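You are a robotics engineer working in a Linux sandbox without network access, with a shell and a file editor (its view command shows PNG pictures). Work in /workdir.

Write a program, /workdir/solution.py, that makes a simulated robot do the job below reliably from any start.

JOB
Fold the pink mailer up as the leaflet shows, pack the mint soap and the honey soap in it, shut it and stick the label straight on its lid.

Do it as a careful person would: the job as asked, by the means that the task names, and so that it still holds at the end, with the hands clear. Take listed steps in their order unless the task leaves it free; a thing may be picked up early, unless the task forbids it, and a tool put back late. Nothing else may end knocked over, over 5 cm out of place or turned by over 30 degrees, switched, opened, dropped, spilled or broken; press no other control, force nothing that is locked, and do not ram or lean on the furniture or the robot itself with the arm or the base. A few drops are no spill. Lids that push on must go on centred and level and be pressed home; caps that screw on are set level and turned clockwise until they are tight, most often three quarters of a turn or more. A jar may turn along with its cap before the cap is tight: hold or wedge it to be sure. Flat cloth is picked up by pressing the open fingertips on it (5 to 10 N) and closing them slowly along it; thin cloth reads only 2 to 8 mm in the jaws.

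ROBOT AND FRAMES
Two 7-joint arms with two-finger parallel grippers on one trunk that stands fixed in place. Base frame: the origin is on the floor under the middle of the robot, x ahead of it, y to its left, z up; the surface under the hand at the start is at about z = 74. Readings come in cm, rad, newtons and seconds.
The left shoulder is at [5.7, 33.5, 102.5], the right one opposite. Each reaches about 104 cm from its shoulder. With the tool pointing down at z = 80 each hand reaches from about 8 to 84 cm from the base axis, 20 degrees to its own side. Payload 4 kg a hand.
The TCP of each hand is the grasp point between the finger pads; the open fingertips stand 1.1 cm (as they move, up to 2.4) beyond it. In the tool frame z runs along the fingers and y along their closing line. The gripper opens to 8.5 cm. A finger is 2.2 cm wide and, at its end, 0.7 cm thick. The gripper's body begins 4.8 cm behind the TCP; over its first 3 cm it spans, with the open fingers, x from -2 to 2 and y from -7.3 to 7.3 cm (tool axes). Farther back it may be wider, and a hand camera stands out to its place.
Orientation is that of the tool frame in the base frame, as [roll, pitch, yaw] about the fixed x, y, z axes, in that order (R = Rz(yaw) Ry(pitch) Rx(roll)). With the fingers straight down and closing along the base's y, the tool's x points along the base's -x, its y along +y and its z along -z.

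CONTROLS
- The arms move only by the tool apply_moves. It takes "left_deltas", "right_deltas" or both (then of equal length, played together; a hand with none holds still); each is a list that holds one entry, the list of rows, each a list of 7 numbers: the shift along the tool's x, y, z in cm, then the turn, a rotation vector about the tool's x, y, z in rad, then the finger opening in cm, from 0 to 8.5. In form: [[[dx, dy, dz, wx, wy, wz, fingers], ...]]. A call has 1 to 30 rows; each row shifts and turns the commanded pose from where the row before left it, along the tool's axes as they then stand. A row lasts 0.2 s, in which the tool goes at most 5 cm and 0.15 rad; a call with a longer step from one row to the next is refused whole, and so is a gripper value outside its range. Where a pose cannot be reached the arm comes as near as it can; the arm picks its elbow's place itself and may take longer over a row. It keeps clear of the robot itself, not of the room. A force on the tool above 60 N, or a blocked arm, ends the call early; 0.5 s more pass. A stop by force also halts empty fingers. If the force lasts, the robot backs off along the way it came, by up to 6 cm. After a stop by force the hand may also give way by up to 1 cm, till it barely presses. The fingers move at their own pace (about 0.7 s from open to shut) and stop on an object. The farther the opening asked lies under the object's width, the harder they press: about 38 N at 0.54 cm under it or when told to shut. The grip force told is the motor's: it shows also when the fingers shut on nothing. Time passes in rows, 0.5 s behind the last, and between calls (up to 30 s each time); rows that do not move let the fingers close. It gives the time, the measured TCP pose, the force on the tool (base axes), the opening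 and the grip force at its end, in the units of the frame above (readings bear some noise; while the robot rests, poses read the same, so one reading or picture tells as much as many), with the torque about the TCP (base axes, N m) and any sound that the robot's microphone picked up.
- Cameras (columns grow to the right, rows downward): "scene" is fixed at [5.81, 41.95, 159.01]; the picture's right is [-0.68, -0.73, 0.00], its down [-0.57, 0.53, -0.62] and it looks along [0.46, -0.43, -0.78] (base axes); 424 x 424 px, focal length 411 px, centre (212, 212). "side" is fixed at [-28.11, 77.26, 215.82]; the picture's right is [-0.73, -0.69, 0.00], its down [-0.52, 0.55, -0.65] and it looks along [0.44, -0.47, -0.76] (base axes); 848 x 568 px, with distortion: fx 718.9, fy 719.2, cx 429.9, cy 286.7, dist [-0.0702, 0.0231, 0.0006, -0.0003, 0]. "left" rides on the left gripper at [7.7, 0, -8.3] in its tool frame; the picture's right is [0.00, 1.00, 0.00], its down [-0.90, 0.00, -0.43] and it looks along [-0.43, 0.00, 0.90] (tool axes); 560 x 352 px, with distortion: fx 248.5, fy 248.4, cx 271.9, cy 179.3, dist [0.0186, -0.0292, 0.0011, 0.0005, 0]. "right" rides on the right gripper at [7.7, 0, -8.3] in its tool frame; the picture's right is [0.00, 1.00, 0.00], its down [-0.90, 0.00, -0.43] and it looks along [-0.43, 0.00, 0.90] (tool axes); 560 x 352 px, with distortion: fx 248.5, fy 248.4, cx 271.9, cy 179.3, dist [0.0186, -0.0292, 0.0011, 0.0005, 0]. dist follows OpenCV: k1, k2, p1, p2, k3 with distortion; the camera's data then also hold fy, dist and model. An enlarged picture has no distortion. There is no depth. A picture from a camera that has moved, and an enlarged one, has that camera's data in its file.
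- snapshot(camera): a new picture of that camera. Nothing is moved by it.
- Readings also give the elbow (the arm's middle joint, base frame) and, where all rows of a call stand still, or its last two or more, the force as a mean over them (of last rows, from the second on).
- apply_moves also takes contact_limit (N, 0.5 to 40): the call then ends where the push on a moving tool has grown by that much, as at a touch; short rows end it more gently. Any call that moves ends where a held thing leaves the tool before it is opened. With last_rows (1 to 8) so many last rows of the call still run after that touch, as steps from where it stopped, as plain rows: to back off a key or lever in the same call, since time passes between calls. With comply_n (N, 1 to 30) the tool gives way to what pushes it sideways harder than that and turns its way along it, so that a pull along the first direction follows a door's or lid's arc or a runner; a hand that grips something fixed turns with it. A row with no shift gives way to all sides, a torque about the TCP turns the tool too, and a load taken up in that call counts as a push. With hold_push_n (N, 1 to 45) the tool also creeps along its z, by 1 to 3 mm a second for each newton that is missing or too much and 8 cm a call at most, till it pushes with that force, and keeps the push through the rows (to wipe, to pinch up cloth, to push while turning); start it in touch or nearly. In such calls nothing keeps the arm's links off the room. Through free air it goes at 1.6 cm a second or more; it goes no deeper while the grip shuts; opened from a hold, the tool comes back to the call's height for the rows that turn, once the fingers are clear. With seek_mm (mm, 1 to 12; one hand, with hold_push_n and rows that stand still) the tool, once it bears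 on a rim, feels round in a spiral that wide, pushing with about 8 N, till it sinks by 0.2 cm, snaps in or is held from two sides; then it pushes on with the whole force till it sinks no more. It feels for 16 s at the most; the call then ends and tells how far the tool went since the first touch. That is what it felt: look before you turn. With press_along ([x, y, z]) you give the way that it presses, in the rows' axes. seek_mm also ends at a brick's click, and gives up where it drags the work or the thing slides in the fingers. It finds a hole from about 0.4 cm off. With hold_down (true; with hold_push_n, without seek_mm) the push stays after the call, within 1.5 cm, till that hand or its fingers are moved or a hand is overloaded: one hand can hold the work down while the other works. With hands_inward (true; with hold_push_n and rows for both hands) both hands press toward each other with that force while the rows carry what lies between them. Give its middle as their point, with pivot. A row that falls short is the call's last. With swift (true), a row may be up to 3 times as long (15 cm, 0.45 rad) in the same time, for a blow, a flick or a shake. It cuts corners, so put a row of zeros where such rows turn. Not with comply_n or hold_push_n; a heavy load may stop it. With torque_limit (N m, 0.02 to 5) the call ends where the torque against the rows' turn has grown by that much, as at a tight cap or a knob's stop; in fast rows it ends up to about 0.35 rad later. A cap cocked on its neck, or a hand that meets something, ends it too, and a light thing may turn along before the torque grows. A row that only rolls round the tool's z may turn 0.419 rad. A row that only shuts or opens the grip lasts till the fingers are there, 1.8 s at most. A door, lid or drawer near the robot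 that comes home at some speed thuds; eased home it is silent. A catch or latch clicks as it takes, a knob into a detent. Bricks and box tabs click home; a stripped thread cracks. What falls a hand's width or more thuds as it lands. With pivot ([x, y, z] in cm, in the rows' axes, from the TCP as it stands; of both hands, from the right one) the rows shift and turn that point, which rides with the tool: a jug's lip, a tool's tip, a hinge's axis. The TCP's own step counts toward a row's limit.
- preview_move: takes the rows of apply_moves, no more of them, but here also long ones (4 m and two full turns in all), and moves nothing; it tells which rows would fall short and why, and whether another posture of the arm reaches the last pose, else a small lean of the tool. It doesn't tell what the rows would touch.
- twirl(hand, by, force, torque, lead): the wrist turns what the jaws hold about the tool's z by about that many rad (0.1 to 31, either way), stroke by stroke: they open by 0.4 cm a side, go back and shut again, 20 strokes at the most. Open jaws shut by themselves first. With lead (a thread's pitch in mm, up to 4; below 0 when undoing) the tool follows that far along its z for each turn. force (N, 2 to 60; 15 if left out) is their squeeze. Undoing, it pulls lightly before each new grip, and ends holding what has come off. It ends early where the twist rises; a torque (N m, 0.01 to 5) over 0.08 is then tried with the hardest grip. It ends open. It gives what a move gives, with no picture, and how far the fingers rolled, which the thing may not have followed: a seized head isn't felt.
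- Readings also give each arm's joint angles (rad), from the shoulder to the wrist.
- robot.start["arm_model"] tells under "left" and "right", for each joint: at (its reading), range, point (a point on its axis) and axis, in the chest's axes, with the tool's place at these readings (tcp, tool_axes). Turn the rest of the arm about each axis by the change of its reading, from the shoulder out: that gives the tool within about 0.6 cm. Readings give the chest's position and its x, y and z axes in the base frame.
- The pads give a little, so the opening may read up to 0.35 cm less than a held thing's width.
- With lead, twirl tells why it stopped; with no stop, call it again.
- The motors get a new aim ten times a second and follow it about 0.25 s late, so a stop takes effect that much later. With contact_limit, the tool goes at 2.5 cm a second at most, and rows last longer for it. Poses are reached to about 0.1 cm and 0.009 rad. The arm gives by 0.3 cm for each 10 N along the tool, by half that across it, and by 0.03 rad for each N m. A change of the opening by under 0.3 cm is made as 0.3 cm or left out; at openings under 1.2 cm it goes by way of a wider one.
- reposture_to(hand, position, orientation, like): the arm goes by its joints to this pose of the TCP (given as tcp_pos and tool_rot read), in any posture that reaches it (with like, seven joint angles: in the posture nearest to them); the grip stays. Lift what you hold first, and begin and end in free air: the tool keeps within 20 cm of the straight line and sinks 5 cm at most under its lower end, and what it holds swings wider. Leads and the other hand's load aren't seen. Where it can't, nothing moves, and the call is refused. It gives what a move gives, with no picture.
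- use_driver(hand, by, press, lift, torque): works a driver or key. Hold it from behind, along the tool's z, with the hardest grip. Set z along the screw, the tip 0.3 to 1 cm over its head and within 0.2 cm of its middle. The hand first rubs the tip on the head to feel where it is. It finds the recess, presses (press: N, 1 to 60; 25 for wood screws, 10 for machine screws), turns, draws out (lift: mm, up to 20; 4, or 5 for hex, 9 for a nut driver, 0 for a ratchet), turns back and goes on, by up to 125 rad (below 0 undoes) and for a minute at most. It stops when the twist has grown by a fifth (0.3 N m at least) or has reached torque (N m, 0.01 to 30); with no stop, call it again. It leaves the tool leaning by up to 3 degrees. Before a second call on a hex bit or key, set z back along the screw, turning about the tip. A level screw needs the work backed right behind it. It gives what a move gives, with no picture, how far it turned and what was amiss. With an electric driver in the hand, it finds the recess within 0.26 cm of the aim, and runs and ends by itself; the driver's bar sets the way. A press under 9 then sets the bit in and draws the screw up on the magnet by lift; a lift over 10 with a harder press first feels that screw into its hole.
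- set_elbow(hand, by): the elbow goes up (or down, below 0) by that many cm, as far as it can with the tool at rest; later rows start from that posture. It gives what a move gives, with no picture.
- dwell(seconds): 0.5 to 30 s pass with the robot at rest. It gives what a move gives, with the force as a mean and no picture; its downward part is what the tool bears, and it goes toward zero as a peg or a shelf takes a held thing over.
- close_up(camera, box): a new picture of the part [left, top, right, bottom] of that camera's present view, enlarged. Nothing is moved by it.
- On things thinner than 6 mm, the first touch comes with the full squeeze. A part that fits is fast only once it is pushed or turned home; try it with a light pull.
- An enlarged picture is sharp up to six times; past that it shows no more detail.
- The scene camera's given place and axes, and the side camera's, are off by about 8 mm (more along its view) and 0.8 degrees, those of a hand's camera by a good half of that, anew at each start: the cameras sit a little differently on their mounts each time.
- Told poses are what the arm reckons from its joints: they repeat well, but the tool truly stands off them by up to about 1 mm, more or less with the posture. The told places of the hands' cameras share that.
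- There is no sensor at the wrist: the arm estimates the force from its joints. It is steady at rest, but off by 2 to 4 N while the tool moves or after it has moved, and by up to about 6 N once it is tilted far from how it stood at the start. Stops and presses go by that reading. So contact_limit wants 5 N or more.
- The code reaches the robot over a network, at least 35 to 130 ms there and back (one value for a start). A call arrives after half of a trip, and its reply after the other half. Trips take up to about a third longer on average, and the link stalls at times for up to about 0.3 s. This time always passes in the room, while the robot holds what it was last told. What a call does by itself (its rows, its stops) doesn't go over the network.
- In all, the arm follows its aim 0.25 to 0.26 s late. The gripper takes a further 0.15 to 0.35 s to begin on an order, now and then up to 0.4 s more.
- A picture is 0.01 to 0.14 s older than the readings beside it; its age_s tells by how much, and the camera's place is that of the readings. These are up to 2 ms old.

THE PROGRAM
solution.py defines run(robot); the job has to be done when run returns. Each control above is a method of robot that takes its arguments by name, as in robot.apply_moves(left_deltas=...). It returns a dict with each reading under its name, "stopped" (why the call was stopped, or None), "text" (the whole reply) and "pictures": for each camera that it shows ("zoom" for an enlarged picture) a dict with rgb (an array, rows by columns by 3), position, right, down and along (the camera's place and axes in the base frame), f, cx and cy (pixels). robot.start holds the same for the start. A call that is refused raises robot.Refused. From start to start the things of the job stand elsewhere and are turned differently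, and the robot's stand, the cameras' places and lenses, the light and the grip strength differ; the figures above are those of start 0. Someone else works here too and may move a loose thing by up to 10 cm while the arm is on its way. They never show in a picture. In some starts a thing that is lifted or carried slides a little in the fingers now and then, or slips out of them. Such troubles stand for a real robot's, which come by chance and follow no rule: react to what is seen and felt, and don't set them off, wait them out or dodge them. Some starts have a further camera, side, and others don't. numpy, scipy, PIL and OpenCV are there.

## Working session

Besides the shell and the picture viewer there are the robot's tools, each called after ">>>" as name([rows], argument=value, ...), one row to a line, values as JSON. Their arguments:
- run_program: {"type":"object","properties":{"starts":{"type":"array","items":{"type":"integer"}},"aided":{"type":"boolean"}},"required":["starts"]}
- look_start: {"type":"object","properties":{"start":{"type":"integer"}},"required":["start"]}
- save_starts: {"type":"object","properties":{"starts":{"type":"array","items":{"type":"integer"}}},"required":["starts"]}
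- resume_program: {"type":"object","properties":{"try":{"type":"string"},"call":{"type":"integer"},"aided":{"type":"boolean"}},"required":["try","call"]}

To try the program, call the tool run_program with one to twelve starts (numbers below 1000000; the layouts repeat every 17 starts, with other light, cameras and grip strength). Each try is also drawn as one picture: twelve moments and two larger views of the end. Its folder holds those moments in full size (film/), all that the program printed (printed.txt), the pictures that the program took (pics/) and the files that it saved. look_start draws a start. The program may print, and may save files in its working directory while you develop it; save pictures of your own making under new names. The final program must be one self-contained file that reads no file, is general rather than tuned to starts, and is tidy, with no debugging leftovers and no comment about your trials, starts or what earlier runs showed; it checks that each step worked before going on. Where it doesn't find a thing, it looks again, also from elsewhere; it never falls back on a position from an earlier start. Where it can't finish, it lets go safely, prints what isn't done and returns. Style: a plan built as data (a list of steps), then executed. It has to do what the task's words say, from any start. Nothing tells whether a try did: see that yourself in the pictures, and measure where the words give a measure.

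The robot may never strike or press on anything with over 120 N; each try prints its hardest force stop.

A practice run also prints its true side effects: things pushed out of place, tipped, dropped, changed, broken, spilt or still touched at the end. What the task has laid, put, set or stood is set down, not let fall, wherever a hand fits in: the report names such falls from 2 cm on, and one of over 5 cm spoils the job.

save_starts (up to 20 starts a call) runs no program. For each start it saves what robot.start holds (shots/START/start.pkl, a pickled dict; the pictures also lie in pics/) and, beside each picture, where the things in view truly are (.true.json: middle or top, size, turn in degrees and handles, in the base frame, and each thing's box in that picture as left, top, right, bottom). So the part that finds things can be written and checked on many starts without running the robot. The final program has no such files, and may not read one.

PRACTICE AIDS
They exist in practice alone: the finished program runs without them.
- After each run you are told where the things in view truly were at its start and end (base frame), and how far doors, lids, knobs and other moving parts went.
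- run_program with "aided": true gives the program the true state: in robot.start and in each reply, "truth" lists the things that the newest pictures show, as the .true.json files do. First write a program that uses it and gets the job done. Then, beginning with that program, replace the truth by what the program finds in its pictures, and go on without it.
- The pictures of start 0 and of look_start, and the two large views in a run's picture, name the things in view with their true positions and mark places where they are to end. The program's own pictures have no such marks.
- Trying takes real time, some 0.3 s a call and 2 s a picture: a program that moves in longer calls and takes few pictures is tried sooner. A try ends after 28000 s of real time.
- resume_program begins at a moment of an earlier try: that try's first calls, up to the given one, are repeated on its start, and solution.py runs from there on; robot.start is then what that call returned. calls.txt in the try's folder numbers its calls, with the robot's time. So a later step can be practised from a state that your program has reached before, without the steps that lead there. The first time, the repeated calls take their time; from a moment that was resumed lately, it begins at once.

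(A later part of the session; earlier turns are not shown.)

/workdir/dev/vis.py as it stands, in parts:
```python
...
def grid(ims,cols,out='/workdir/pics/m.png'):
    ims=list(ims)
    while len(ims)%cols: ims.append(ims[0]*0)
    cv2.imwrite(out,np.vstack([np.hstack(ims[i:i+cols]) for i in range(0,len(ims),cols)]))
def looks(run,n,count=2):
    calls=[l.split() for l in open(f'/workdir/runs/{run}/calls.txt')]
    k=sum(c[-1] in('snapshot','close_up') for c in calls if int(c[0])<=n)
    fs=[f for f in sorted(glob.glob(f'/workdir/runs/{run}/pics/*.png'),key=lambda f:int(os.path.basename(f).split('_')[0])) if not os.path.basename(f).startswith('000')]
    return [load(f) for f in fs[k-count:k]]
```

>>> run_program(starts=[0,1,3,11], aided=true)

```text
start 0: the program ran to its end; ended at 939 s after 485 calls; force stops 0; side effects: none; picture: runs/051_start0/film.png
truly, at the start (base frame, cm): pink mailer middle [53.2, 4.1, 74.1], turned -165.0 degrees; mint soap middle [38.8, 17.8, 75.0], turned 150.0 degrees; pink mailer inside top [53.3, 3.7, 74.2], turned -165.0 degrees; honey soap middle [53.0, 35.5, 75.0], turned -131.0 degrees; label middle [60.1, -35.9, 81.5], turned -107.0 degrees; pink mailer right lid wing middle [47.0, -13.4, 74.1], turned to 0.0 degrees (shut 90.0, open 0.0); pink mailer tuck flap middle [58.8, -17.7, 74.1], turned to -0.0 degrees (shut 90.0, open 0.0); pink mailer lid middle [57.0, -10.7, 74.1], turned to -0.0 degrees (shut 90.0, open 0.0); pink mailer right back ear middle [44.4, -5.9, 74.1], turned to 0.0 degrees (shut 90.0, open 0.0); label stand middle [63.4, -36.9, 77.7], turned -107.0 degrees; pink mailer back wall middle [55.1, -3.4, 74.1], turned to -0.0 degrees (shut 90.0, open 0.0); pink mailer front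 wall middle [51.2, 11.5, 74.1], turned to 0.0 degrees (shut 90.0, open 0.0); pink mailer left front ear middle [61.9, 14.1, 74.1], turned to -0.0 degrees (shut 90.0, open 0.0); pink mailer left lid wing middle [67.0, -8.2, 74.1], turned to 0.0 degrees (shut 90.0, open 0.0); pink mailer right outer wall middle [41.6, 1.1, 74.1], turned to -0.0 degrees (shut 90.0, open 0.0); pink mailer right wall top middle [38.7, 0.4, 74.1], turned to -0.0 degrees (shut 90.0, open 0.0)
truly, at the end (base frame, cm): pink mailer middle [47.5, -0.8, 74.1], turned -88.0 degrees; mint soap middle [47.7, 3.8, 75.2], turned -1.0 degrees; pink mailer inside top [47.9, -0.8, 74.2], turned -88.0 degrees; honey soap middle [47.8, -2.8, 75.2], turned -179.0 degrees; label middle [47.3, -3.1, 79.6], turned -89.0 degrees; pink mailer right wall top middle [47.7, -9.7, 79.7], turned to 88.3 degrees (shut 90.0, open 0.0); pink mailer left wall top middle [47.2, 8.1, 79.7], turned to 88.1 degrees (shut 90.0, open 0.0); pink mailer right outer wall middle [47.7, -9.9, 76.9], turned to 89.5 degrees (shut 90.0, open 0.0); pink mailer right lid wing middle [47.7, -9.1, 77.4], turned to 89.0 degrees (shut 90.0, open 0.0); pink mailer left outer wall middle [47.2, 8.3, 76.9], turned to 89.5 degrees (shut 90.0, open 0.0); pink mailer left lid wing middle [47.2, 7.5, 77.4], turned to 89.0 degrees (shut 90.0, open 0.0); pink mailer left back ear middle [49.9, 8.2, 76.7], turned to 89.4 degrees (shut 90.0, open 0.0); pink mailer right inner wall middle [47.7, -9.4, 77.0], turned to 91.0 degrees (shut 90.0, open 0.0); pink mailer right back ear middle [50.4, -9.6, 76.7], turned to 89.4 degrees (shut 90.0, open 0.0); pink mailer left inner wall middle [47.2, 7.8, 77.0], turned to 91.1 degrees (shut 90.0, open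 0.0); pink mailer right front ear middle [44.9, -9.7, 76.7], turned to 89.4 degrees (shut 90.0, open 0.0)
truly, parts that move: pink mailer right lid wing turns from 90 (shut) to 0 (open) degrees: 0 at the start, 0 to 166.3 on the way, 89 at the end; pink mailer tuck flap turns from 90 (shut) to 0 (open) degrees: -0 at the start, -0 to 113 on the way, 88 at the end; pink mailer lid turns from 90 (shut) to 0 (open) degrees: -0 at the start, -2.3 to 91.5 on the way, 91.5 at the end; pink mailer right back ear turns from 90 (shut) to 0 (open) degrees: 0 at the start, -25.9 to 156.2 on the way, 89.4 at the end; pink mailer back wall turns from 90 (shut) to 0 (open) degrees: -0 at the start, -0 to 151.2 on the way, 91 at the end; pink mailer front wall turns from 90 (shut) to 0 (open) degrees: 0 at the start, -0.1 to 140.5 on the way, 89.4 at the end; pink mailer left front ear turns from 90 (shut) to 0 (open) degrees: -0 at the start, -5.9 to 160.3 on the way, 89.4 at the end; pink mailer left lid wing turns from 90 (shut) to 0 (open) degrees: 0 at the start, -0.4 to 171.2 on the way, 89 at the end
/91
STEP 12 call 305 t629 pack the honey soap
    314 t643 pack_soap:1104 l[ 0  0 -2]g4.25 r[2 2 0]g8.51 B89 F89 lbe89 lfe89 li91 lo90 lt88 L1 box[ 0. -0.] -0/0 stopped in row 8 (left hand): the held thing left the tool; the commanded pose is now the measured one
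pack the honey soap: the honey soap is not in the hand
  look@321 (47.9 -0.8 -0.6) ag 0.99 err -0.02 0.04 0.4 F89/? B90/? lfe90/? lbe90/89 lo90/90 lt90/88 li90/91 rfe90/? rbe90/89 ro90/90 rt90/88 ri90/91
  look@341 (47.9 -0.8 -0.6) ag 1.00 err -0.03 0.02 0.4 F89/? B90/? lfe90/? lbe90/89 lo90/90 lt90/88 li90/91 rfe90/? rbe90/89 ro90/90 rt90/88 ri90/91
STEP 13 call 343 t679 fold the right wing in
  look@367 (47.9 -0.8 -0.3) ag 1.00 err -0.03 0.09 -0.3 F89/? B90/? lfe90/? lbe90/89 lo90/90 lt90/88 li90/91 rfe90/? rbe90/89 ro90/90 rt90/88 ri90/91 rw89/86
STEP 14 call 367 t718 bend the tuck flap
  look@388 (47.8 -0.8 -0.2) ag 1.00 err -0.13 0.09 -0.2 F90/? B90/? T56/57 lfe90/? lbe90/89 lo90/90 lt90/88 li90/91 rfe90/? rbe90/89 ro90/90 rt90/88 ri90/91 rw88/86
STEP 15 call 388 t757 fold the left wing in
  look@413 (47.7 -0.7 -0.1) ag 1.00 err -0.08 0.07 -0.1 F90/? B89/? T55/56 lfe90/? lbe90/89 lo90/90 lt90/88 li90/91 lw85/88 rfe90/? rbe90/89 ro90/90 rt90/88 ri90/91 rw86/86
STEP 16 call 413 t806 shut the lid
  look@428 (47.3 -0.8 1.5) ag 1.00 err -0.06 0.04 -0.5 F89/? B90/? L84/? T88/? lfe90/? lbe90/89 lo90/90 lt90/88 li90/91 lw85/89 rfe90/89 rbe90/89 ro90/90 rt90/88 ri90/91 rw86/89
STEP 17 call 428 t836 take the label
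  hand (1, 60)
STEP 18 call 440 t859 lay the label straight on the lid
  look@442 (47.3 -0.7 1.4) ag 1.00 err -0.11 0.11 -0.6 F90/89 B89/91 L84/91 T89/88 lfe90/89 lbe90/? lo90/90 lt90/88 li90/91 lw85/89 rfe90/? rbe90/? ro90/? rt90/88 ri90/? rw86/89
  edge@446 0.17 0.27 1.4 ag 0.60 end 16 true label [ 0.3 -2.1  7.2] yaw 1.0 tilt 19
  edge@450 0.02 -0.04 -0.2 ag 0.60 end 17 true label [ 0.1 -2.4  7.2] yaw 0.0 tilt 19
  look@462 (47.4 -0.8 1.5) ag 1.00 err -0.14 0.04 -0.5 F90/? B89/? L85/? T88/? lfe90/? lbe90/89 lo90/90 lt90/88 li90/91 lw85/89 rfe90/89 rbe90/89 ro90/90 rt90/88 ri90/91 rw86/89
  label [-0.2 -2.3  5.7] yaw -0.2 ag 1.00 true label [-0.4 -2.3  5.7] yaw -1.0 tilt 2
STEP 19 call 464 t896 press the label on
  look@483 (47.4 -0.7 1.5) ag 1.00 err -0.13 0.07 -0.5 F90/? B89/? L84/? T88/? lfe90/? lbe90/89 lo90/90 lt90/88 li90/91 lw85/89 rfe90/89 rbe90/89 ro90/90 rt90/88 ri90/91 rw86/89
  label [-0.2 -2.3  5.7] yaw -0.2 ag 1.00 true label [-0.3 -2.3  5.6] yaw -1.0 tilt 2
DONE call 485 t938

start 1: the program ran to its end; ended at 823 s after 437 calls; force stops 0; side effects: none; picture: runs/051_start1/film.png
truly, at the start (base frame, cm): pink mailer middle [44.2, 3.5, 74.1], turned -73.0 degrees; mint soap middle [58.9, 30.0, 75.0], turned 132.0 degrees; pink mailer inside top [44.6, 3.6, 74.2], turned -73.0 degrees; honey soap middle [47.2, 33.5, 75.0], turned 43.0 degrees; label middle [59.0, -26.0, 81.5], turned -76.0 degrees; pink mailer right wall top middle [48.6, -10.8, 74.1], turned to -0.0 degrees (shut 90.0, open 0.0); pink mailer right inner wall middle [49.5, -13.6, 74.1], turned to -0.0 degrees (shut 90.0, open 0.0); pink mailer right back ear middle [54.6, -4.7, 74.1], turned to 0.0 degrees (shut 90.0, open 0.0); pink mailer right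 outer wall middle [47.7, -7.9, 74.1], turned to -0.0 degrees (shut 90.0, open 0.0); pink mailer right lid wing middle [62.0, -1.8, 74.1], turned to 0.0 degrees (shut 90.0, open 0.0); pink mailer right front ear middle [40.3, -9.2, 74.1], turned to -0.0 degrees (shut 90.0, open 0.0); label stand middle [62.3, -25.1, 77.7], turned -76.0 degrees; pink mailer left lid wing middle [55.8, 17.9, 74.1], turned to 0.0 degrees (shut 90.0, open 0.0); pink mailer left back ear middle [48.1, 16.2, 74.1], turned to 0.0 degrees (shut 90.0, open 0.0); pink mailer left inner wall middle [38.9, 20.6, 74.1], turned to -0.0 degrees (shut 90.0, open 0.0); pink mailer back wall middle [51.6, 5.8, 74.1], turned to -0.0 degrees (shut 90.0, open 0.0)
truly, at the end (base frame, cm): pink mailer middle [47.8, 11.1, 74.1], turned -86.0 degrees; mint soap middle [47.7, 15.7, 75.2], turned -179.0 degrees; pink mailer inside top [48.2, 11.1, 74.2], turned -86.0 degrees; honey soap middle [48.1, 9.1, 75.2], turned 4.0 degrees; label middle [47.7, 8.8, 79.6], turned -86.0 degrees; pink mailer right wall top middle [48.3, 2.2, 79.7], turned to 88.4 degrees (shut 90.0, open 0.0); pink mailer left wall top middle [47.2, 20.0, 79.7], turned to 88.6 degrees (shut 90.0, open 0.0); pink mailer right outer wall middle [48.3, 2.0, 76.9], turned to 89.5 degrees (shut 90.0, open 0.0); pink mailer left outer wall middle [47.2, 20.2, 76.9], turned to 89.5 degrees (shut 90.0, open 0.0); pink mailer right lid wing middle [48.3, 2.8, 77.4], turned to 89.0 degrees (shut 90.0, open 0.0); pink mailer left lid wing middle [47.3, 19.4, 77.4], turned to 89.0 degrees (shut 90.0, open 0.0); pink mailer left back ear middle [50.0, 20.1, 76.7], turned to 89.4 degrees (shut 90.0, open 0.0); pink mailer right inner wall middle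 [48.3, 2.5, 77.0], turned to 90.9 degrees (shut 90.0, open 0.0); pink mailer left inner wall middle [47.2, 19.7, 77.0], turned to 90.6 degrees (shut 90.0, open 0.0); pink mailer right back ear middle [51.0, 2.4, 76.7], turned to 89.4 degrees (shut 90.0, open 0.0); pink mailer right front ear middle [45.5, 2.1, 76.7], turned to 89.4 degrees (shut 90.0, open 0.0)
truly, parts that move: pink mailer right wall top turns from 90 (shut) to 0 (open) degrees: -0 at the start, -0 to 102.9 on the way, 88.4 at the end; pink mailer right inner wall turns from 90 (shut) to 0 (open) degrees: -0 at the start, -0 to 106.4 on the way, 90.9 at the end; pink mailer right back ear turns from 90 (shut) to 0 (open) degrees: 0 at the start, -23.1 to 152.8 on the way, 89.4 at the end; pink mailer right outer wall turns from 90 (shut) to 0 (open) degrees: -0 at the start, -0 to 90.4 on the way, 89.5 at the end; pink mailer right lid wing turns from 90 (shut) to 0 (open) degrees: 0 at the start, 0 to 164.1 on the way, 89 at the end; pink mailer right front ear turns from 90 (shut) to 0 (open) degrees: -0 at the start, -3.9 to 164.3 on the way, 89.4 at the end; pink mailer left lid wing turns from 90 (shut) to 0 (open) degrees: 0 at the start, -0.2 to 165.4 on the way, 89 at the end; pink mailer left back ear turns from 90 (shut) to 0 (open) degrees: 0 at the start, -23.1 to 158.8 on the way, 89.4 at the end
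/? lbe90/89 lo90/90 lt90/89 li90/91 rfe90/? rbe90/86
STEP 10 call 224 t456 roll the right wall over
  look@254 (48.0 10.9 1.1) ag 0.99 err 0.12 -0.01 0.1 F89/? B90/? lfe90/? lbe90/89 lo90/90 lt90/89 li90/91 rfe90/? rbe90/89 ro90/90 rt90/88 ri90/91
STEP 11 call 254 t518 pack the mint soap
  look@273 (48.0 10.9 1.1) ag 1.00 err 0.12 -0.07 0.1 F89/? B90/? lfe90/? lbe90/89 lo90/90 lt90/89 li90/91 rfe90/? rbe90/89 ro90/90 rt90/88 ri90/91
STEP 12 call 275 t545 pack the honey soap
  look@293 (48.0 10.9 1.1) ag 0.98 err 0.11 -0.09 0.1 F89/? B90/? lfe90/? lbe90/89 lo90/90 lt90/89 li90/91 rfe90/? rbe90/89 ro90/90 rt90/88 ri90/91
STEP 13 call 295 t570 fold the right wing in
  look@319 (48.2 10.9 1.2) ag 1.00 err 0.09 -0.02 0.2 F90/? B90/? lfe90/? lbe90/89 lo90/90 lt90/89 li90/91 rfe90/? rbe90/89 ro90/90 rt90/88 ri90/91 rw87/85
STEP 14 call 319 t609 bend the tuck flap
  look@340 (48.3 10.9 1.3) ag 0.99 err -0.01 -0.07 0.3 F90/? B90/? T53/55 lfe90/? lbe90/89 lo90/90 lt90/89 li90/91 rfe90/? rbe90/89 ro90/90 rt90/88 ri90/91 rw84/85
STEP 15 call 340 t647 fold the left wing in
  look@365 (48.2 10.9 1.4) ag 0.99 err -0.09 -0.08 0.4 F90/? B88/? T52/55 lfe90/? lbe90/89 lo90/90 lt90/89 li90/91 lw87/87 rfe90/? rbe90/89 ro90/90 rt90/88 ri90/91 rw81/85
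STEP 16 call 365 t693 shut the lid
  look@380 (47.7 11.0 3.5) ag 1.00 err -0.02 -0.10 0.5 F90/? B91/? L84/? T91/? lfe90/? lbe90/89 lo90/90 lt90/89 li90/91 lw86/89 rfe90/? rbe90/89 ro90/90 rt90/88 ri90/91 rw81/89
STEP 17 call 380 t723 take the label
  hand (1, 68)
STEP 18 call 392 t746 lay the label straight on the lid
  look@394 (47.7 11.1 3.3) ag 1.00 err 0.01 0.02 0.3 F90/89 B91/91 L86/91 T90/88 lfe90/89 lbe90/? lo90/90 lt90/89 li90/91 lw86/89 rfe90/? rbe90/? ro90/? rt90/88 ri90/? rw81/89
  edge@398 0.08 0.18 -1.9 ag 0.60 end 16 true label [ 0.4 -2.1  7.2] yaw -1.0 tilt 20
  edge@402 -0.00 0.01 0.4 ag 0.60 end 16 true label [ 0.3 -2.4  7.2] yaw 1.0 tilt 19
  look@414 (47.7 11.0 3.5) ag 1.00 err 0.01 -0.06 0.5 F90/? B90/? L84/? T91/? lfe90/? lbe90/89 lo90/90 lt90/89 li90/91 lw86/89 rfe90/89 rbe90/89 ro90/90 rt90/88 ri90/91 rw81/89
  label [-0.2 -2.3  5.7] yaw 0.7 ag 1.00 true label [-0.2 -2.3  5.7] yaw 1.0 tilt 2
STEP 19 call 416 t783 press the label on
  look@435 (47.7 11.1 3.5) ag 1.00 err -0.07 -0.03 -0.5 F90/? B90/? L84/? T91/? lfe90/? lbe90/89 lo90/90 lt90/89 li90/91 lw86/89 rfe90/89 rbe90/89 ro90/90 rt90/88 ri90/91 rw81/89
  label [-0.2 -2.3  5.7] yaw 0.6 ag 1.00 true label [-0.3 -2.3  5.6] yaw 0.0 tilt 3
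DONE call 437 t823

start 3: the program ran to its end; ended at 799 s after 397 calls; force stops 0; side effects: none; picture: runs/051_start3/film.png
truly, at the start (base frame, cm): pink mailer middle [35.6, 8.3, 74.1], turned -41.0 degrees; mint soap middle [30.8, 36.6, 75.0], turned 166.0 degrees; pink mailer inside top [35.8, 8.6, 74.2], turned -41.0 degrees; honey soap middle [41.8, 44.0, 75.0], turned -176.0 degrees; label middle [30.9, -18.1, 81.5], turned -124.0 degrees; pink mailer right front ear middle [38.9, -4.6, 74.1], turned to -0.0 degrees (shut 90.0, open 0.0); pink mailer right outer wall middle [44.5, 0.5, 74.1], turned to -0.0 degrees (shut 90.0, open 0.0); pink mailer front wall middle [30.5, 2.5, 74.1], turned to 0.0 degrees (shut 90.0, open 0.0); pink mailer right wall top middle [46.8, -1.5, 74.1], turned to -0.0 degrees (shut 90.0, open 0.0); pink mailer right inner wall middle [49.0, -3.5, 74.1], turned to -0.0 degrees (shut 90.0, open 0.0); pink mailer right back ear middle [48.8, 6.7, 74.1], turned to 0.0 degrees (shut 90.0, open 0.0); pink mailer back wall middle [40.6, 14.1, 74.1], turned to -0.0 degrees (shut 90.0, open 0.0); label stand middle [33.8, -20.1, 77.7], turned -124.0 degrees; pink mailer left front ear middle [22.4, 9.8, 74.1], turned to -0.0 degrees (shut 90.0, open 0.0); pink mailer left outer wall middle [26.6, 16.1, 74.1], turned to -0.0 degrees (shut 90.0, open 0.0); pink mailer right lid wing middle [53.5, 13.1, 74.1], turned to 0.0 degrees (shut 90.0, open 0.0)
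truly, at the end (base frame, cm): pink mailer middle [48.9, 15.9, 74.1], turned -88.0 degrees; mint soap middle [49.2, 20.5, 75.2], turned 0.0 degrees; pink mailer inside top [49.3, 15.9, 74.2], turned -88.0 degrees; honey soap middle [49.3, 13.9, 75.2], turned 3.0 degrees; label middle [30.9, -18.1, 81.5], turned -124.0 degrees; pink mailer left lid wing middle [51.6, 24.4, 84.6], turned to 86.2 degrees (shut 90.0, open 0.0); pink mailer right lid wing middle [52.3, 7.6, 84.7], turned to 85.8 degrees (shut 90.0, open 0.0); pink mailer tuck flap middle [52.1, 16.0, 90.7], turned to 56.5 degrees (shut 90.0, open 0.0); pink mailer right wall top middle [49.2, 7.0, 79.7], turned to 89.4 degrees (shut 90.0, open 0.0); pink mailer left wall top middle [48.5, 24.8, 79.7], turned to 88.5 degrees (shut 90.0, open 0.0); mailer leaflet middle [71.4, -4.7, 87.3], turned -100.0 degrees; pink mailer right outer wall middle [49.2, 6.8, 76.9], turned to 89.5 degrees (shut 90.0, open 0.0); pink mailer left outer wall middle [48.5, 25.0, 76.9], turned to 89.5 degrees (shut 90.0, open 0.0); pink mailer left back ear middle [51.3, 24.9, 76.8], turned to 89.4 degrees (shut 90.0, open 0.0); pink mailer right back ear middle [52.0, 7.2, 76.8], turned to 89.4 degrees (shut 90.0, open 0.0); pink mailer right inner wall middle [49.2, 7.3, 77.0], turned to 89.9 degrees (shut 90.0, open 0.0)
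truly, parts that move: pink mailer right front ear turns from 90 (shut) to 0 (open) degrees: -0 at the start, -7.4 to 159.7 on the way, 89.4 at the end; pink mailer right outer wall turns from 90 (shut) to 0 (open) degrees: -0 at the start, -0 to 89.9 on the way, 89.5 at the end; pink mailer front wall turns from 90 (shut) to 0 (open) degrees: 0 at the start, 0 to 141.3 on the way, 89.1 at the end; pink mailer right wall top turns from 90 (shut) to 0 (open) degrees: -0 at the start, -0 to 102 on the way, 89.4 at the end; pink mailer right inner wall turns from 90 (shut) to 0 (open) degrees: -0 at the start, -0 to 106 on the way, 89.9 at the end; pink mailer right back ear turns from 90 (shut) to 0 (open) degrees: 0 at the start, -21.8 to 154.4 on the way, 89.4 at the end; pink mailer back wall turns from 90 (shut) to 0 (open) degrees: -0 at the start, -0 to 149.9 on the way, 89.2 at the end; pink mailer left front ear turns from 90 (shut) to 0 (open) degrees: -0 at the start, -7.4 to 161.3 on the way, 89.4 at the end
0/89 lo90/90 lt90/89 li90/? rfe90/? rbe90/89 ro90/90 rt90/89 ri90/90 rw88/86
STEP 14 call 323 t645 bend the tuck flap
  look@344 (48.9 15.8 2.3) ag 0.98 err 0.08 -0.06 0.3 F90/? B90/? T54/57 lfe90/? lbe90/89 lo90/90 lt90/89 li90/? rfe90/? rbe90/89 ro90/90 rt90/89 ri90/90 rw82/86
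STEP 15 call 344 t684 fold the left wing in
  look@369 (48.9 15.9 2.8) ag 0.97 err -0.03 -0.05 0.8 F92/? B88/? T54/56 lfe90/? lbe90/89 lo90/90 lt90/88 li90/? lw78/86 rfe90/? rbe90/89 ro90/90 rt90/89 ri90/90 rw83/86
STEP 16 call 369 t730 shut the lid
    372 t740 shut_lid:1190 l[ 1  1 -2]g8.51 r[ 0  1 -1]g3.40 B89 F89 lbe89 li91 lo90 lt88 lw86 L-1 rt89 rw86 T56 box[0. 0.] -1/0 right hand out of reach, approached as far as the arm can: row 7 (row 7: joint 4 at its end (1 is at the shoulder); short by 1.8 cm and 0.0 rad)
shut the lid: a pose is out of reach
  look@376 (48.9 15.8 2.8) ag 0.99 err -0.05 -0.07 0.8 F92/? B88/? L-0/? T54/56 lfe90/? lbe90/89 lo90/90 lt90/88 li90/91 lw85/86 rfe90/? rbe90/89 ro90/90 rt90/89 ri90/? rw84/86
    379 t757 shut_lid:1190 l[-1  0 -2]g8.51 r[ 0  1 -1]g3.44 B89 F89 lbe89 li91 lo90 lt88 lw86 L-1 rt89 rw86 T56 box[0.1 0.1] -1/0 right hand out of reach, approached as far as the arm can: row 7 (row 7: joint 4 at its end (1 is at the shoulder); short by 1.7 cm and 0.0 rad)
shut the lid: a pose is out of reach
  look@383 (48.9 15.8 2.8) ag 0.98 err -0.05 -0.07 0.8 F92/? B88/? L-0/? T54/56 lfe90/? lbe90/89 lo90/90 lt90/88 li90/? lw88/86 rfe90/? rbe90/89 ro90/90 rt90/89 ri90/90 rw83/86
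    386 t774 shut_lid:1190 l[ 1  0 -1]g8.51 r[0 0 0]g3.44 B89 F89 lbe89 li91 lo90 lt88 lw86 L-1 rt89 rw86 T56 box[0.1 0.1] -1/0 right hand out of reach, approached as far as the arm can: row 7 (row 7: joint 4 at its end (1 is at the shoulder); short by 1.7 cm and 0.0 rad)
shut the lid: a pose is out of reach
  look@390 (48.9 15.9 2.8) ag 0.99 err -0.04 -0.05 0.8 F92/? B89/? L-0/? T54/56 lfe90/? lbe90/89 lo90/90 lt90/88 li90/? lw88/86 rfe90/? rbe90/89 ro90/90 rt90/89 ri90/90 rw83/86
    393 t791 shut_lid:1190 l[ 1  1 -1]g8.51 r[1 0 0]g3.44 B89 F89 lbe89 li91 lo90 lt88 lw86 L-1 rt89 rw86 T56 box[0. 0.] -1/0 right hand out of reach, approached as far as the arm can: row 7 (row 7: joint 4 at its end (1 is at the shoulder); short by 1.8 cm and 0.0 rad)
shut the lid: a pose is out of reach
  look@397 (48.8 15.9 2.8) ag 0.98 err -0.05 -0.05 0.8 F92/? B88/? L-0/? T54/56 lfe90/? lbe90/89 lo90/90 lt90/88 li90/? lw88/86 rfe90/? rbe90/89 ro90/90 rt90/89 ri90/90 rw83/86
FAILED shut the lid

start 11: the program ran to its end; ended at 892 s after 472 calls; force stops 0; side effects: none; picture: runs/051_start11/film.png
truly, at the start (base frame, cm): pink mailer middle [39.3, 5.2, 74.1], turned -171.0 degrees; mint soap middle [46.4, 37.5, 75.0], turned 132.0 degrees; pink mailer inside top [39.3, 4.8, 74.2], turned -171.0 degrees; honey soap middle [34.1, 30.2, 75.0], turned -157.0 degrees; label middle [29.7, -28.9, 81.5], turned -70.0 degrees; pink mailer left lid wing middle [51.9, -8.4, 74.1], turned to 0.0 degrees (shut 90.0, open 0.0); pink mailer tuck flap middle [42.9, -17.1, 74.1], turned to -0.0 degrees (shut 90.0, open 0.0); pink mailer lid middle [41.7, -9.9, 74.1], turned to -0.0 degrees (shut 90.0, open 0.0); pink mailer left back ear middle [51.3, -0.5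, 74.1], turned to 0.0 degrees (shut 90.0, open 0.0); pink mailer back wall middle [40.5, -2.4, 74.1], turned to -0.0 degrees (shut 90.0, open 0.0); mailer leaflet middle [71.0, 5.6, 87.3], turned -88.0 degrees; pink mailer left outer wall middle [51.0, 7.1, 74.1], turned to -0.0 degrees (shut 90.0, open 0.0); pink mailer right lid wing middle [31.6, -11.7, 74.1], turned to 0.0 degrees (shut 90.0, open 0.0); pink mailer left wall top middle [54.0, 7.6, 74.1], turned to -0.0 degrees (shut 90.0, open 0.0); pink mailer left inner wall middle [56.9, 8.1, 74.1], turned to -0.0 degrees (shut 90.0, open 0.0); label stand middle [33.0, -27.7, 77.7], turned -70.0 degrees
truly, at the end (base frame, cm): pink mailer middle [47.3, 8.4, 74.1], turned -86.0 degrees; pink mailer inside top [47.7, 8.4, 74.2], turned -86.0 degrees; honey soap middle [47.8, 6.1, 75.2], turned 3.0 degrees; label middle [47.2, 5.9, 79.6], turned -86.0 degrees; pink mailer left wall top middle [46.7, 17.2, 79.7], turned to 88.4 degrees (shut 90.0, open 0.0); pink mailer right wall top middle [47.8, -0.5, 79.7], turned to 88.4 degrees (shut 90.0, open 0.0); pink mailer left outer wall middle [46.7, 17.4, 76.9], turned to 89.5 degrees (shut 90.0, open 0.0); pink mailer left lid wing middle [46.8, 16.6, 77.4], turned to 89.0 degrees (shut 90.0, open 0.0); pink mailer left back ear middle [49.4, 17.4, 76.7], turned to 89.4 degrees (shut 90.0, open 0.0); pink mailer right outer wall middle [47.8, -0.7, 76.9], turned to 89.5 degrees (shut 90.0, open 0.0); pink mailer right lid wing middle [47.8, 0.1, 77.4], turned to 89.0 degrees (shut 90.0, open 0.0); pink mailer left inner wall middle [46.7, 16.9, 77.0], turned to 90.9 degrees (shut 90.0, open 0.0); pink mailer right inner wall middle [47.8, -0.2, 77.0], turned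 to 90.9 degrees (shut 90.0, open 0.0); pink mailer right back ear middle [50.5, -0.3, 76.7], turned to 89.4 degrees (shut 90.0, open 0.0); pink mailer right front ear middle [45.0, -0.7, 76.7], turned to 89.4 degrees (shut 90.0, open 0.0); pink mailer left front ear middle [43.9, 17.0, 76.7], turned to 89.4 degrees (shut 90.0, open 0.0)
truly, parts that move: pink mailer left lid wing turns from 90 (shut) to 0 (open) degrees: 0 at the start, -0.5 to 167.2 on the way, 89 at the end; pink mailer tuck flap turns from 90 (shut) to 0 (open) degrees: -0 at the start, -0 to 112.3 on the way, 88 at the end; pink mailer lid turns from 90 (shut) to 0 (open) degrees: -0 at the start, -2.5 to 91.5 on the way, 91.5 at the end; pink mailer left back ear turns from 90 (shut) to 0 (open) degrees: 0 at the start, -23.3 to 158.2 on the way, 89.4 at the end; pink mailer back wall turns from 90 (shut) to 0 (open) degrees: -0 at the start, -0.1 to 150.4 on the way, 91 at the end; pink mailer left outer wall turns from 90 (shut) to 0 (open) degrees: -0 at the start, -0.1 to 90 on the way, 89.5 at the end; pink mailer right lid wing turns from 90 (shut) to 0 (open) degrees: 0 at the start, 0 to 167.3 on the way, 89 at the end; pink mailer left wall top turns from 90 (shut) to 0 (open) degrees: -0 at the start, -0 to 102.4 on the way, 88.4 at the end
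5 -0.16 0.5 F89/? B90/? lfe90/? lbe90/89 lo90/90 lt90/88 li90/91 rfe90/? rbe90/89 ro90/90 rt90/88 ri90/91
STEP 12 call 294 t590 pack the honey soap
  look@312 (48.2 8.4 0.4) ag 0.99 err 0.07 -0.13 0.4 F90/? B90/? lfe90/? lbe90/89 lo90/90 lt90/88 li90/91 rfe90/? rbe90/89 ro90/90 rt90/88 ri90/91
STEP 13 call 314 t616 fold the right wing in
  look@338 (48.1 8.3 0.6) ag 0.99 err -0.02 -0.07 0.6 F90/? B90/? lfe90/? lbe90/89 lo90/90 lt90/88 li90/91 rfe90/? rbe90/89 ro90/90 rt90/88 ri90/91 rw94/87
STEP 14 call 338 t655 bend the tuck flap
  look@359 (48.0 8.2 0.6) ag 0.99 err -0.04 -0.06 0.6 F90/? B90/? T56/56 lfe90/? lbe90/89 lo90/90 lt90/88 li90/91 rfe90/? rbe90/89 ro90/90 rt90/88 ri90/91 rw93/87
STEP 15 call 359 t695 fold the left wing in
  look@384 (48.0 8.2 0.7) ag 0.98 err 0.02 -0.08 -0.3 F90/? B89/? T56/56 lfe90/? lbe90/89 lo90/90 lt90/88 li90/91 lw89/88 rfe90/? rbe90/89 ro90/90 rt90/88 ri90/91 rw92/87
STEP 16 call 384 t743 shut the lid
  look@399 (47.2 8.2 3.8) ag 1.00 err 0.03 -0.16 0.8 F90/? B91/? L84/? T89/? lfe90/? lbe90/89 lo90/90 lt90/88 li90/91 lw89/89 rfe90/89 rbe90/89 ro90/90 rt90/88 ri90/91 rw91/89
STEP 17 call 399 t772 take the label
  hand (-1, 60)
STEP 18 call 412 t797 lay the label straight on the lid
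  look@414 (47.3 8.1 3.8) ag 1.00 err 0.12 -0.29 0.8 F90/89 B91/91 L84/91 T86/88 lfe90/? lbe90/? lo90/? lt90/88 li90/? lw89/? rfe90/89 rbe90/89 ro90/90 rt90/88 ri90/91 rw91/89
  edge@418 -2.33 0.03 4.4 ag 0.37 end 17 true label [ 0.7 -2.3  7.1] yaw 0.0 tilt 18
lay the label straight on the lid: the label is not to be seen on the lid
  look@429 (47.2 8.2 3.6) ag 1.00 err 0.04 -0.24 0.6 F90/89 B90/91 L85/91 T85/88 lfe90/? lbe90/? lo90/? lt90/88 li90/? lw89/? rfe90/89 rbe90/89 ro90/90 rt90/88 ri90/91 rw91/89
  edge@433 0.36 -0.05 -0.1 ag 0.60 end 13 true label [ 0.6 -2.3  7.1] yaw 0.0 tilt 18
  edge@437 0.02 -0.08 0.3 ag 0.60 end 13 true label [ 0.3 -2.4  7.1] yaw 1.0 tilt 18
  look@449 (47.2 8.2 4.0) ag 0.99 err -0.03 -0.12 -0.0 F91/? B90/? L84/? T90/? lfe90/? lbe90/89 lo90/90 lt90/88 li90/91 lw89/89 rfe90/89 rbe90/89 ro90/90 rt90/88 ri90/91 rw91/89
  label [-0.1 -2.3  5.7] yaw 0.2 ag 1.00 true label [-0.2 -2.4  5.7] yaw 0.0 tilt 3
STEP 19 call 451 t852 press the label on
  look@470 (47.2 8.2 4.1) ag 1.00 err -0.09 -0.19 0.1 F91/? B91/? L84/? T91/? lfe90/? lbe90/89 lo90/90 lt90/88 li90/91 lw89/89 rfe90/89 rbe90/89 ro90/90 rt90/88 ri90/91 rw91/89
  label [-0.1 -2.4  5.7] yaw 0.3 ag 1.00 true label [-0.3 -2.5  5.6] yaw 0.0 tilt 3
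DONE call 472 t892
```

```bash
cd /workdir; for s in 0 1 3 11; do echo "== $s"; grep -v '^  look\|^STEP' runs/051_start$s/printed.txt | cut -c1-230 | head -20; done
```

```text
== 0
  edges 30.0 78.5 places 42.5 48 -0.8
    314 t643 pack_soap:1104 l[ 0  0 -2]g4.25 r[2 2 0]g8.51 B89 F89 lbe89 lfe89 li91 lo90 lt88 L1 box[ 0. -0.] -0/0 stopped in row 8 (left hand): the held thing left the tool; the commanded pose is now the measured one
pack the honey soap: the honey soap is not in the hand
  hand (1, 60)
  edge@446 0.17 0.27 1.4 ag 0.60 end 16 true label [ 0.3 -2.1  7.2] yaw 1.0 tilt 19
  edge@450 0.02 -0.04 -0.2 ag 0.60 end 17 true label [ 0.1 -2.4  7.2] yaw 0.0 tilt 19
  label [-0.2 -2.3  5.7] yaw -0.2 ag 1.00 true label [-0.4 -2.3  5.7] yaw -1.0 tilt 2
  label [-0.2 -2.3  5.7] yaw -0.2 ag 1.00 true label [-0.3 -2.3  5.6] yaw -1.0 tilt 2
DONE call 485 t938
== 1
  edges 30.0 70.0 places 42.5 48 10.9
  hand (1, 68)
  edge@398 0.08 0.18 -1.9 ag 0.60 end 16 true label [ 0.4 -2.1  7.2] yaw -1.0 tilt 20
  edge@402 -0.00 0.01 0.4 ag 0.60 end 16 true label [ 0.3 -2.4  7.2] yaw 1.0 tilt 19
  label [-0.2 -2.3  5.7] yaw 0.7 ag 1.00 true label [-0.2 -2.3  5.7] yaw 1.0 tilt 2
  label [-0.2 -2.3  5.7] yaw 0.6 ag 1.00 true label [-0.3 -2.3  5.6] yaw 0.0 tilt 3
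DONE call 437 t823
== 3
  edges 20.0 62.0 places 35.5 48 15.9
    372 t740 shut_lid:1190 l[ 1  1 -2]g8.51 r[ 0  1 -1]g3.40 B89 F89 lbe89 li91 lo90 lt88 lw86 L-1 rt89 rw86 T56 box[0. 0.] -1/0 right hand out of reach, approached as far as the arm can: row 7 (row 7: joint 4 at its end (1 is at 
shut the lid: a pose is out of reach
    379 t757 shut_lid:1190 l[-1  0 -2]g8.51 r[ 0  1 -1]g3.44 B89 F89 lbe89 li91 lo90 lt88 lw86 L-1 rt89 rw86 T56 box[0.1 0.1] -1/0 right hand out of reach, approached as far as the arm can: row 7 (row 7: joint 4 at its end (1 is a
shut the lid: a pose is out of reach
    386 t774 shut_lid:1190 l[ 1  0 -1]g8.51 r[0 0 0]g3.44 B89 F89 lbe89 li91 lo90 lt88 lw86 L-1 rt89 rw86 T56 box[0.1 0.1] -1/0 right hand out of reach, approached as far as the arm can: row 7 (row 7: joint 4 at its end (1 is at t
shut the lid: a pose is out of reach
    393 t791 shut_lid:1190 l[ 1  1 -1]g8.51 r[1 0 0]g3.44 B89 F89 lbe89 li91 lo90 lt88 lw86 L-1 rt89 rw86 T56 box[0. 0.] -1/0 right hand out of reach, approached as far as the arm can: row 7 (row 7: joint 4 at its end (1 is at the
shut the lid: a pose is out of reach
FAILED shut the lid
== 11
  edges 19.5 60.5 places 34.0 48 8.2
  hand (-1, 60)
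  edge@418 -2.33 0.03 4.4 ag 0.37 end 17 true label [ 0.7 -2.3  7.1] yaw 0.0 tilt 18
lay the label straight on the lid: the label is not to be seen on the lid
  edge@433 0.36 -0.05 -0.1 ag 0.60 end 13 true label [ 0.6 -2.3  7.1] yaw 0.0 tilt 18
  edge@437 0.02 -0.08 0.3 ag 0.60 end 13 true label [ 0.3 -2.4  7.1] yaw 1.0 tilt 18
  label [-0.1 -2.3  5.7] yaw 0.2 ag 1.00 true label [-0.2 -2.4  5.7] yaw 0.0 tilt 3
  label [-0.1 -2.4  5.7] yaw 0.3 ag 1.00 true label [-0.3 -2.5  5.6] yaw 0.0 tilt 3
DONE call 472 t892
```

```bash
cd /workdir; for s in 0 1 3 11; do echo "== $s"; grep 'peak' runs/051_start$s/log.txt | awk '{printf "%s ", $2}'; echo; grep glance runs/051_start$s/log.txt | awk '{printf "%s/%s/%s ", $3,$5,$6}'; echo; done; sed -n '/STEP 12/,/STEP 13/p' runs/051_start0/log.txt | cut -c1-200
```

```text
== 0
0 3 0 16 30 22 4 4 5 6 5 3 4 5 6 6 7 6 8 4 
0.92/0.05/0.2 0.96/0.08/0.1 0.94/0.06/0.1 0.92/0.07/0.1 0.92/0.27/-0.1 0.88/0.25/-0.0 0.86/0.08/0.1 0.97/0.03/0.0 0.99/0.04/0.0 0.92/0.06/0.1 0.98/0.10/0.1 0.92/0.11/-0.1 0.85/0.04/0.1 0.97/0.05/0.2 0.98/0.12/0.2 0.97/0.08/-0.1 0.89/0.04/0.1 
== 1
0 4 5 15 35 27 4 3 3 6 7 2 4 6 5 4 7 4 6 4 
0.79/0.05/-0.2 0.78/0.09/0.1 0.85/0.24/-0.2 0.92/0.18/-0.1 0.89/0.10/0.1 0.90/0.05/-0.1 0.94/0.11/0.1 0.95/0.23/-0.2 0.69/0.16/-0.2 0.62/0.03/0.1 0.94/0.13/-0.4 0.96/0.16/0.4 0.94/0.03/0.2 0.95/0.02/0.0 1.00/0.05/-0.0 
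== 3
0 3 0 18 39 31 4 3 3 13 8 3 3 5 3 3 4 
0.97/0.12/0.0 0.97/0.07/0.1 0.84/0.11/-0.2 0.94/0.06/-0.1 0.76/0.19/0.2 0.89/0.05/0.2 0.97/0.03/-0.1 0.90/0.05/0.1 0.92/0.31/-0.1 0.96/0.15/-0.2 0.98/0.15/-0.2 0.94/0.03/0.1 0.97/0.06/0.1 0.96/0.05/-0.0 
== 11
0 0 3 15 39 29 5 5 5 9 6 5 5 7 4 5 5 6 6 5 
0.82/0.21/0.4 0.72/0.05/0.1 0.67/0.07/0.1 0.67/0.21/0.0 0.67/0.29/0.0 0.81/0.19/-0.0 0.91/0.05/-0.0 0.80/0.11/0.1 0.78/0.12/-0.1 0.90/0.07/0.3 0.67/0.10/0.2 0.71/0.15/0.2 0.81/0.24/-0.1 0.92/0.16/0.1 0.83/0.16/-0.1 0.94/0.07/0.1 0.98/0.14/-0.1 
STEP 12 call 305 t629 pack the honey soap
    309 t636 take_soap:816 l[ 0  1 -2]g7.04 r[1 2 0]g8.51 lbe89 lfe89 li91 lo90 lt88 rbe89 ro90 rt88 box[ 0. -0.] -0/0 
    311 t638 take_soap:820 l[ 1  2 -2]g7.04 r[1 2 0]g8.51 lbe89 lfe89 li91 lo90 lt88 rbe89 ro90 rt88 box[ 0. -0.] -0/0 
    312 t639 grip:584 l[ 1  1 -2]g5.32 r[1 2 0]g8.51 lbe89 lfe89 li91 lo90 lt88 rbe89 ro90 rt88 box[ 0. -0.] -0/0 
    313 t641 grip:584 l[ 0  0 -2]g4.80 r[1 2 0]g8.51 lbe89 lfe89 li91 lo90 lt88 rbe89 ro90 rt88 box[ 0. -0.] -0/0 
    314 t643 pack_soap:1104 l[ 0  0 -2]g4.25 r[2 2 0]g8.51 B89 F89 lbe89 lfe89 li91 lo90 lt88 L1 box[ 0. -0.] -0/0 stopped in row 8 (left hand): the held thing left the tool; the commanded pose is now
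    315 t646 pack_soap:1104 l[ 0  0 -3]g4.25 r[2 2 1]g8.51 B89 F89 lt88 L1 rbe89 rfe89 ri91 ro90 rt88 box[ 0. -0.] -0/0 
    316 t647 lift:587 l[-1  0 -3]g4.25 r[2 2 1]g8.51 B89 F89 lt88 L1 rbe89 rfe89 ri91 ro90 rt88 box[ 0. -0.] -0/0 
    317 t648 back_off:590 l[ 0  0 -4]g4.25 r[2 2 1]g8.51 B89 F89 lt88 L1 rfe89 ri91 ro90 rt88 box[ 0. -0.] -0/0 
    318 t650 rise_to:646 l[ 0 -1 -4]g8.51 r[2 1 0]g8.51 lbe89 li91 lo90 lt88 rbe89 ri91 ro90 rt88 box[ 0. -0.] -0/0 
  look@321 (47.9 -0.8 -0.6) ag 0.99 err -0.02 0.04 0.4 F89/? B90/? lfe90/? lbe90/89 lo90/90 lt90/88 li90/91 rfe90/? rbe90/89 ro90/90 rt90/88 ri90/91
    327 t660 take_soap:816 l[ 0  0 -3]g7.08 r[ 2  1 -1]g8.51 F89 lbe89 lfe89 li91 lo90 lt88 L1 rt88 box[ 0. -0.] -0/0 
    329 t662 take_soap:820 l[ 0  2 -2]g7.08 r[ 2  2 -1]g8.51 B89 F89 lbe89 lfe89 li91 lo90 lt88 rt88 box[ 0. -0.] -0/0 
    330 t663 grip:584 l[ 0  1 -1]g5.37 r[ 2  2 -1]g8.51 B89 F89 lbe89 lfe89 li91 lo90 lt88 rt88 box[ 0. -0.] -0/0 
    331 t665 grip:584 l[-1  1  1]g4.80 r[ 2  2 -1]g8.51 B89 F89 lbe89 lfe89 li91 lo90 lt88 rt88 box[ 0. -0.] -0/0 
    332 t668 pack_soap:1104 l[ 0  0 -4]g4.80 r[ 1  2 -2]g8.51 B89 F89 lt88 L1 rbe89 rfe89 ri91 ro90 rt88 box[ 0. -0.] -0/0 
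  glance@334 ag 0.92 d 0.11 -0.1
    335 t670 pack_soap:1107 l[-1  0 -2]g4.80 r[ 1  2 -2]g8.51 B89 F89 lfe89 li91 lo90 L1 rbe89 rfe89 ri91 ro90 rt88 box[ 0. -0.] -0/0 
    336 t672 grip:584 l[-1 -1 -1]g5.52 r[ 1  2 -2]g8.51 B89 F89 lfe89 li91 lo90 L1 rbe89 rfe89 ri91 ro90 rt88 box[ 0. -0.] -0/0 
    337 t674 back_off:590 l[ 2  0 -3]g5.52 r[ 2  2 -1]g8.51 B89 F89 lt88 L1 rbe89 rfe89 ri91 ro90 rt88 box[ 0. -0.] -0/0 
    338 t676 rise_to:646 l[ 0 -1 -2]g8.51 r[ 2  2 -1]g8.51 lbe89 li91 lo90 lt88 rbe89 ri91 ro90 rt88 box[ 0. -0.] -0/0 
  look@341 (47.9 -0.8 -0.6) ag 1.00 err -0.03 0.02 0.4 F89/? B90/? lfe90/? lbe90/89 lo90/90 lt90/88 li90/91 rfe90/? rbe90/89 ro90/90 rt90/88 ri90/91
  peak 4
STEP 13 call 343 t679 fold the right wing in
```

```bash
cd /workdir; cat > dev/t9.py <<'E'
exec(open('/workdir/dev/vis.py').read())
run=sys.argv[1]
ims=[]
for n in map(int,sys.argv[2:]):
    v=looks(run,n,1)[0]
    ims+= [v.rgb[...,::-1], np.dstack([(v.maps['white'][0]*255).astype(np.uint8)]*3)]
grid(ims,2)
E
python3 dev/t9.py 051_start11 418 433; sed -n '/STEP 18/,/STEP 19/p' runs/051_start11/log.txt | cut -c1-170
```

```text
STEP 18 call 412 t797 lay the label straight on the lid
  look@414 (47.3 8.1 3.8) ag 1.00 err 0.12 -0.29 0.8 F90/89 B91/91 L84/91 T86/88 lfe90/? lbe90/? lo90/? lt90/88 li90/? lw89/? rfe90/89 rbe90/89 ro90/90 rt90/88 ri90/91 rw
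    415 t802 lay_label:1296 l[ 0 -2  1]g8.51 r[ 0 -1 -3]g0.03 B91 F89 lt88 L91 rbe89 rfe89 ri91 ro90 rt88 rw89 T88 box[-0.1  0.3] -1/0 
    416 t804 lay_label:1297 l[ 1 -1  0]g0.00 r[ 0 -1 -4]g0.03 B91 F89 lt88 L91 rbe89 rfe89 ri91 ro90 rt88 rw89 T88 box[-0.1  0.3] -1/0 
    417 t807 lay_label:1299 l[ 1 -1  1]g0.00 r[ 0 -1 -4]g0.03 B91 F89 lt88 L91 rbe89 rfe89 ri91 ro90 rt88 rw89 T88 box[-0.1  0.3] -1/0 
  edge@418 -2.33 0.03 4.4 ag 0.37 end 17 true label [ 0.7 -2.3  7.1] yaw 0.0 tilt 18
    419 t808 lay_label:1303 l[ 1 -1  1]g0.00 r[-1 -2 -4]g0.03 B91 F89 lt88 L91 rbe89 rfe89 ri91 ro90 rt88 rw89 T88 box[0.  0.1] -1/0 
    420 t810 lay_label:1306 l[ 1 -1  1]g0.00 r[-1  0 -4]g0.03 B91 F89 lt88 L91 rbe89 rfe89 ri91 ro90 rt88 rw89 T88 box[0.  0.1] -1/0 
    421 t812 lay_label:1299 l[ 1 -1  1]g0.00 r[ 1 -1 -5]g0.03 B91 F89 lt88 L91 rbe89 rfe89 ri91 ro90 rt88 rw89 T88 box[0.  0.1] -1/0 
    423 t813 lift:587 l[ 0 -1  0]g0.00 r[ 1  0 -5]g0.03 B91 F89 lt88 L91 rbe89 rfe89 ri91 ro90 rt88 rw89 T88 box[-0.   0.1] -1/0 
    424 t814 back_off:590 l[ 0 -1  1]g0.00 r[ 1  0 -5]g0.03 B91 F89 lt88 L91 rbe89 rfe89 ri91 ro90 rt88 rw89 T88 box[-0.   0.1] -1/0 
    425 t815 lift:587 l[ 1 -1  1]g0.00 r[ 2 -2 -4]g0.03 B91 F89 lt88 L91 rbe89 rfe89 ri91 ro90 rt88 rw89 T88 box[-0.   0.1] -1/0 
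    426 t816 back_off:590 l[ 1 -1  1]g0.00 r[ 1 -1 -4]g0.03 B91 F89 lt88 L91 rbe89 rfe89 ri91 ro90 rt88 rw89 T88 box[-0.   0.1] -1/0 
    427 t817 rise_to:646 l[ 0 -1  1]g8.51 r[ 1 -1 -3]g0.03 B91 F89 lt88 L91 rbe89 rfe89 ri91 ro90 rt88 rw89 T88 box[-0.   0.1] -1/0 
  look@429 (47.2 8.2 3.6) ag 1.00 err 0.04 -0.24 0.6 F90/89 B90/91 L85/91 T85/88 lfe90/? lbe90/? lo90/? lt90/88 li90/? lw89/? rfe90/89 rbe90/89 ro90/90 rt90/88 ri90/91 rw
    430 t822 lay_label:1296 l[ 0 -2  1]g8.51 r[ 1 -1 -2]g0.03 B91 F89 lt88 L91 rbe89 rfe89 ri91 ro90 rt88 rw89 T88 box[-0.   0.2] -1/0 
    431 t824 lay_label:1297 l[ 0 -1  0]g0.00 r[ 1 -1 -3]g0.03 B91 F89 lt88 L91 rbe89 rfe89 ri91 ro90 rt88 rw89 T88 box[-0.   0.2] -1/0 
    432 t826 lay_label:1299 l[ 0 -1  0]g0.00 r[ 2 -2 -2]g0.03 B91 F89 lt88 L91 rbe89 rfe89 ri91 ro90 rt88 rw89 T88 box[-0.   0.2] -1/0 
  edge@433 0.36 -0.05 -0.1 ag 0.60 end 13 true label [ 0.6 -2.3  7.1] yaw 0.0 tilt 18
    434 t828 lay_label:1303 l[ 0 -1  0]g0.00 r[ 0 -3 -3]g0.03 B91 F89 lt88 L91 rbe89 rfe89 ri91 ro90 rt88 rw89 T88 box[0.  0.1] -1/0 
    435 t829 lay_label:1306 l[ 0 -1  0]g0.00 r[ 0 -2 -3]g0.03 B91 F89 lt88 L91 rbe89 rfe89 ri91 ro90 rt88 rw89 T88 box[0.  0.1] -1/0 
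    436 t831 lay_label:1299 l[ 0 -1  0]g0.00 r[ 0 -1 -3]g0.03 B91 F89 lt88 L91 rbe89 rfe89 ri91 ro90 rt88 rw89 T88 box[0.  0.1] -1/0 
  edge@437 0.02 -0.08 0.3 ag 0.60 end 13 true label [ 0.3 -2.4  7.1] yaw 1.0 tilt 18
    438 t834 press:710 l[ 0 -1  1]g0.00 r[-1 -1 -3]g0.03 B91 F89 lt88 L91 rbe89 rfe89 ri91 ro90 rt88 rw89 T88 box[0.  0.1] -1/0 
    439 t835 press:711 l[ 0 -1  5]g0.00 r[ 0 -1 -4]g0.03 B91 F89 lt88 L91 rbe89 rfe89 ri91 ro90 rt88 rw89 T88 box[0.  0.1] -1/0 
    440 t836 grip:584 l[ 0 -2  5]g0.00 r[-1 -1 -3]g1.29 B91 F89 lt88 L92 rbe89 rfe89 ri91 ro90 rt88 rw89 T88 box[ 0. -0.] 0/0 
    441 t838 lay_label:1310 l[ 1 -1  5]g0.00 r[ 1 -1 -4]g1.29 B91 F89 lt88 L92 rbe89 rfe89 ri91 ro90 rt88 rw89 T88 box[ 0. -0.] 0/0 
    442 t840 lay_label:1311 l[ 1 -1  5]g0.00 r[ 0 -2 -4]g1.29 B91 F89 lt88 L92 rbe89 rfe89 ri91 ro90 rt88 rw89 T88 box[ 0. -0.] 0/0 
    443 t841 lift:587 l[0 0 0]g0.00 r[ 0 -2 -4]g1.29 B91 F89 lt88 L92 rbe89 rfe89 ri91 ro90 rt88 rw89 T88 box[ 0. -0.] 0/0 
    444 t844 rise_to:646 l[-1 -2  0]g8.51 r[ 1 -1 -4]g1.29 B91 F89 lt88 L92 rbe89 rfe89 ri91 ro90 rt88 rw89 T88 box[ 0. -0.] 0/0 
    446 t847 rise_to:646 l[-1 -2  1]g8.51 r[ 0 -1 -4]g8.51 B91 F89 lt88 L92 rbe89 rfe89 ri91 ro90 rt88 rw89 T88 box[ 0. -0.] 0/0 
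  look@449 (47.2 8.2 4.0) ag 0.99 err -0.03 -0.12 -0.0 F91/? B90/? L84/? T90/? lfe90/? lbe90/89 lo90/90 lt90/88 li90/91 lw89/89 rfe90/89 rbe90/89 ro90/90 rt90/88 ri90/91 
  label [-0.1 -2.3  5.7] yaw 0.2 ag 1.00 true label [-0.2 -2.4  5.7] yaw 0.0 tilt 3
  peak 6
STEP 19 call 451 t852 press the label on
```

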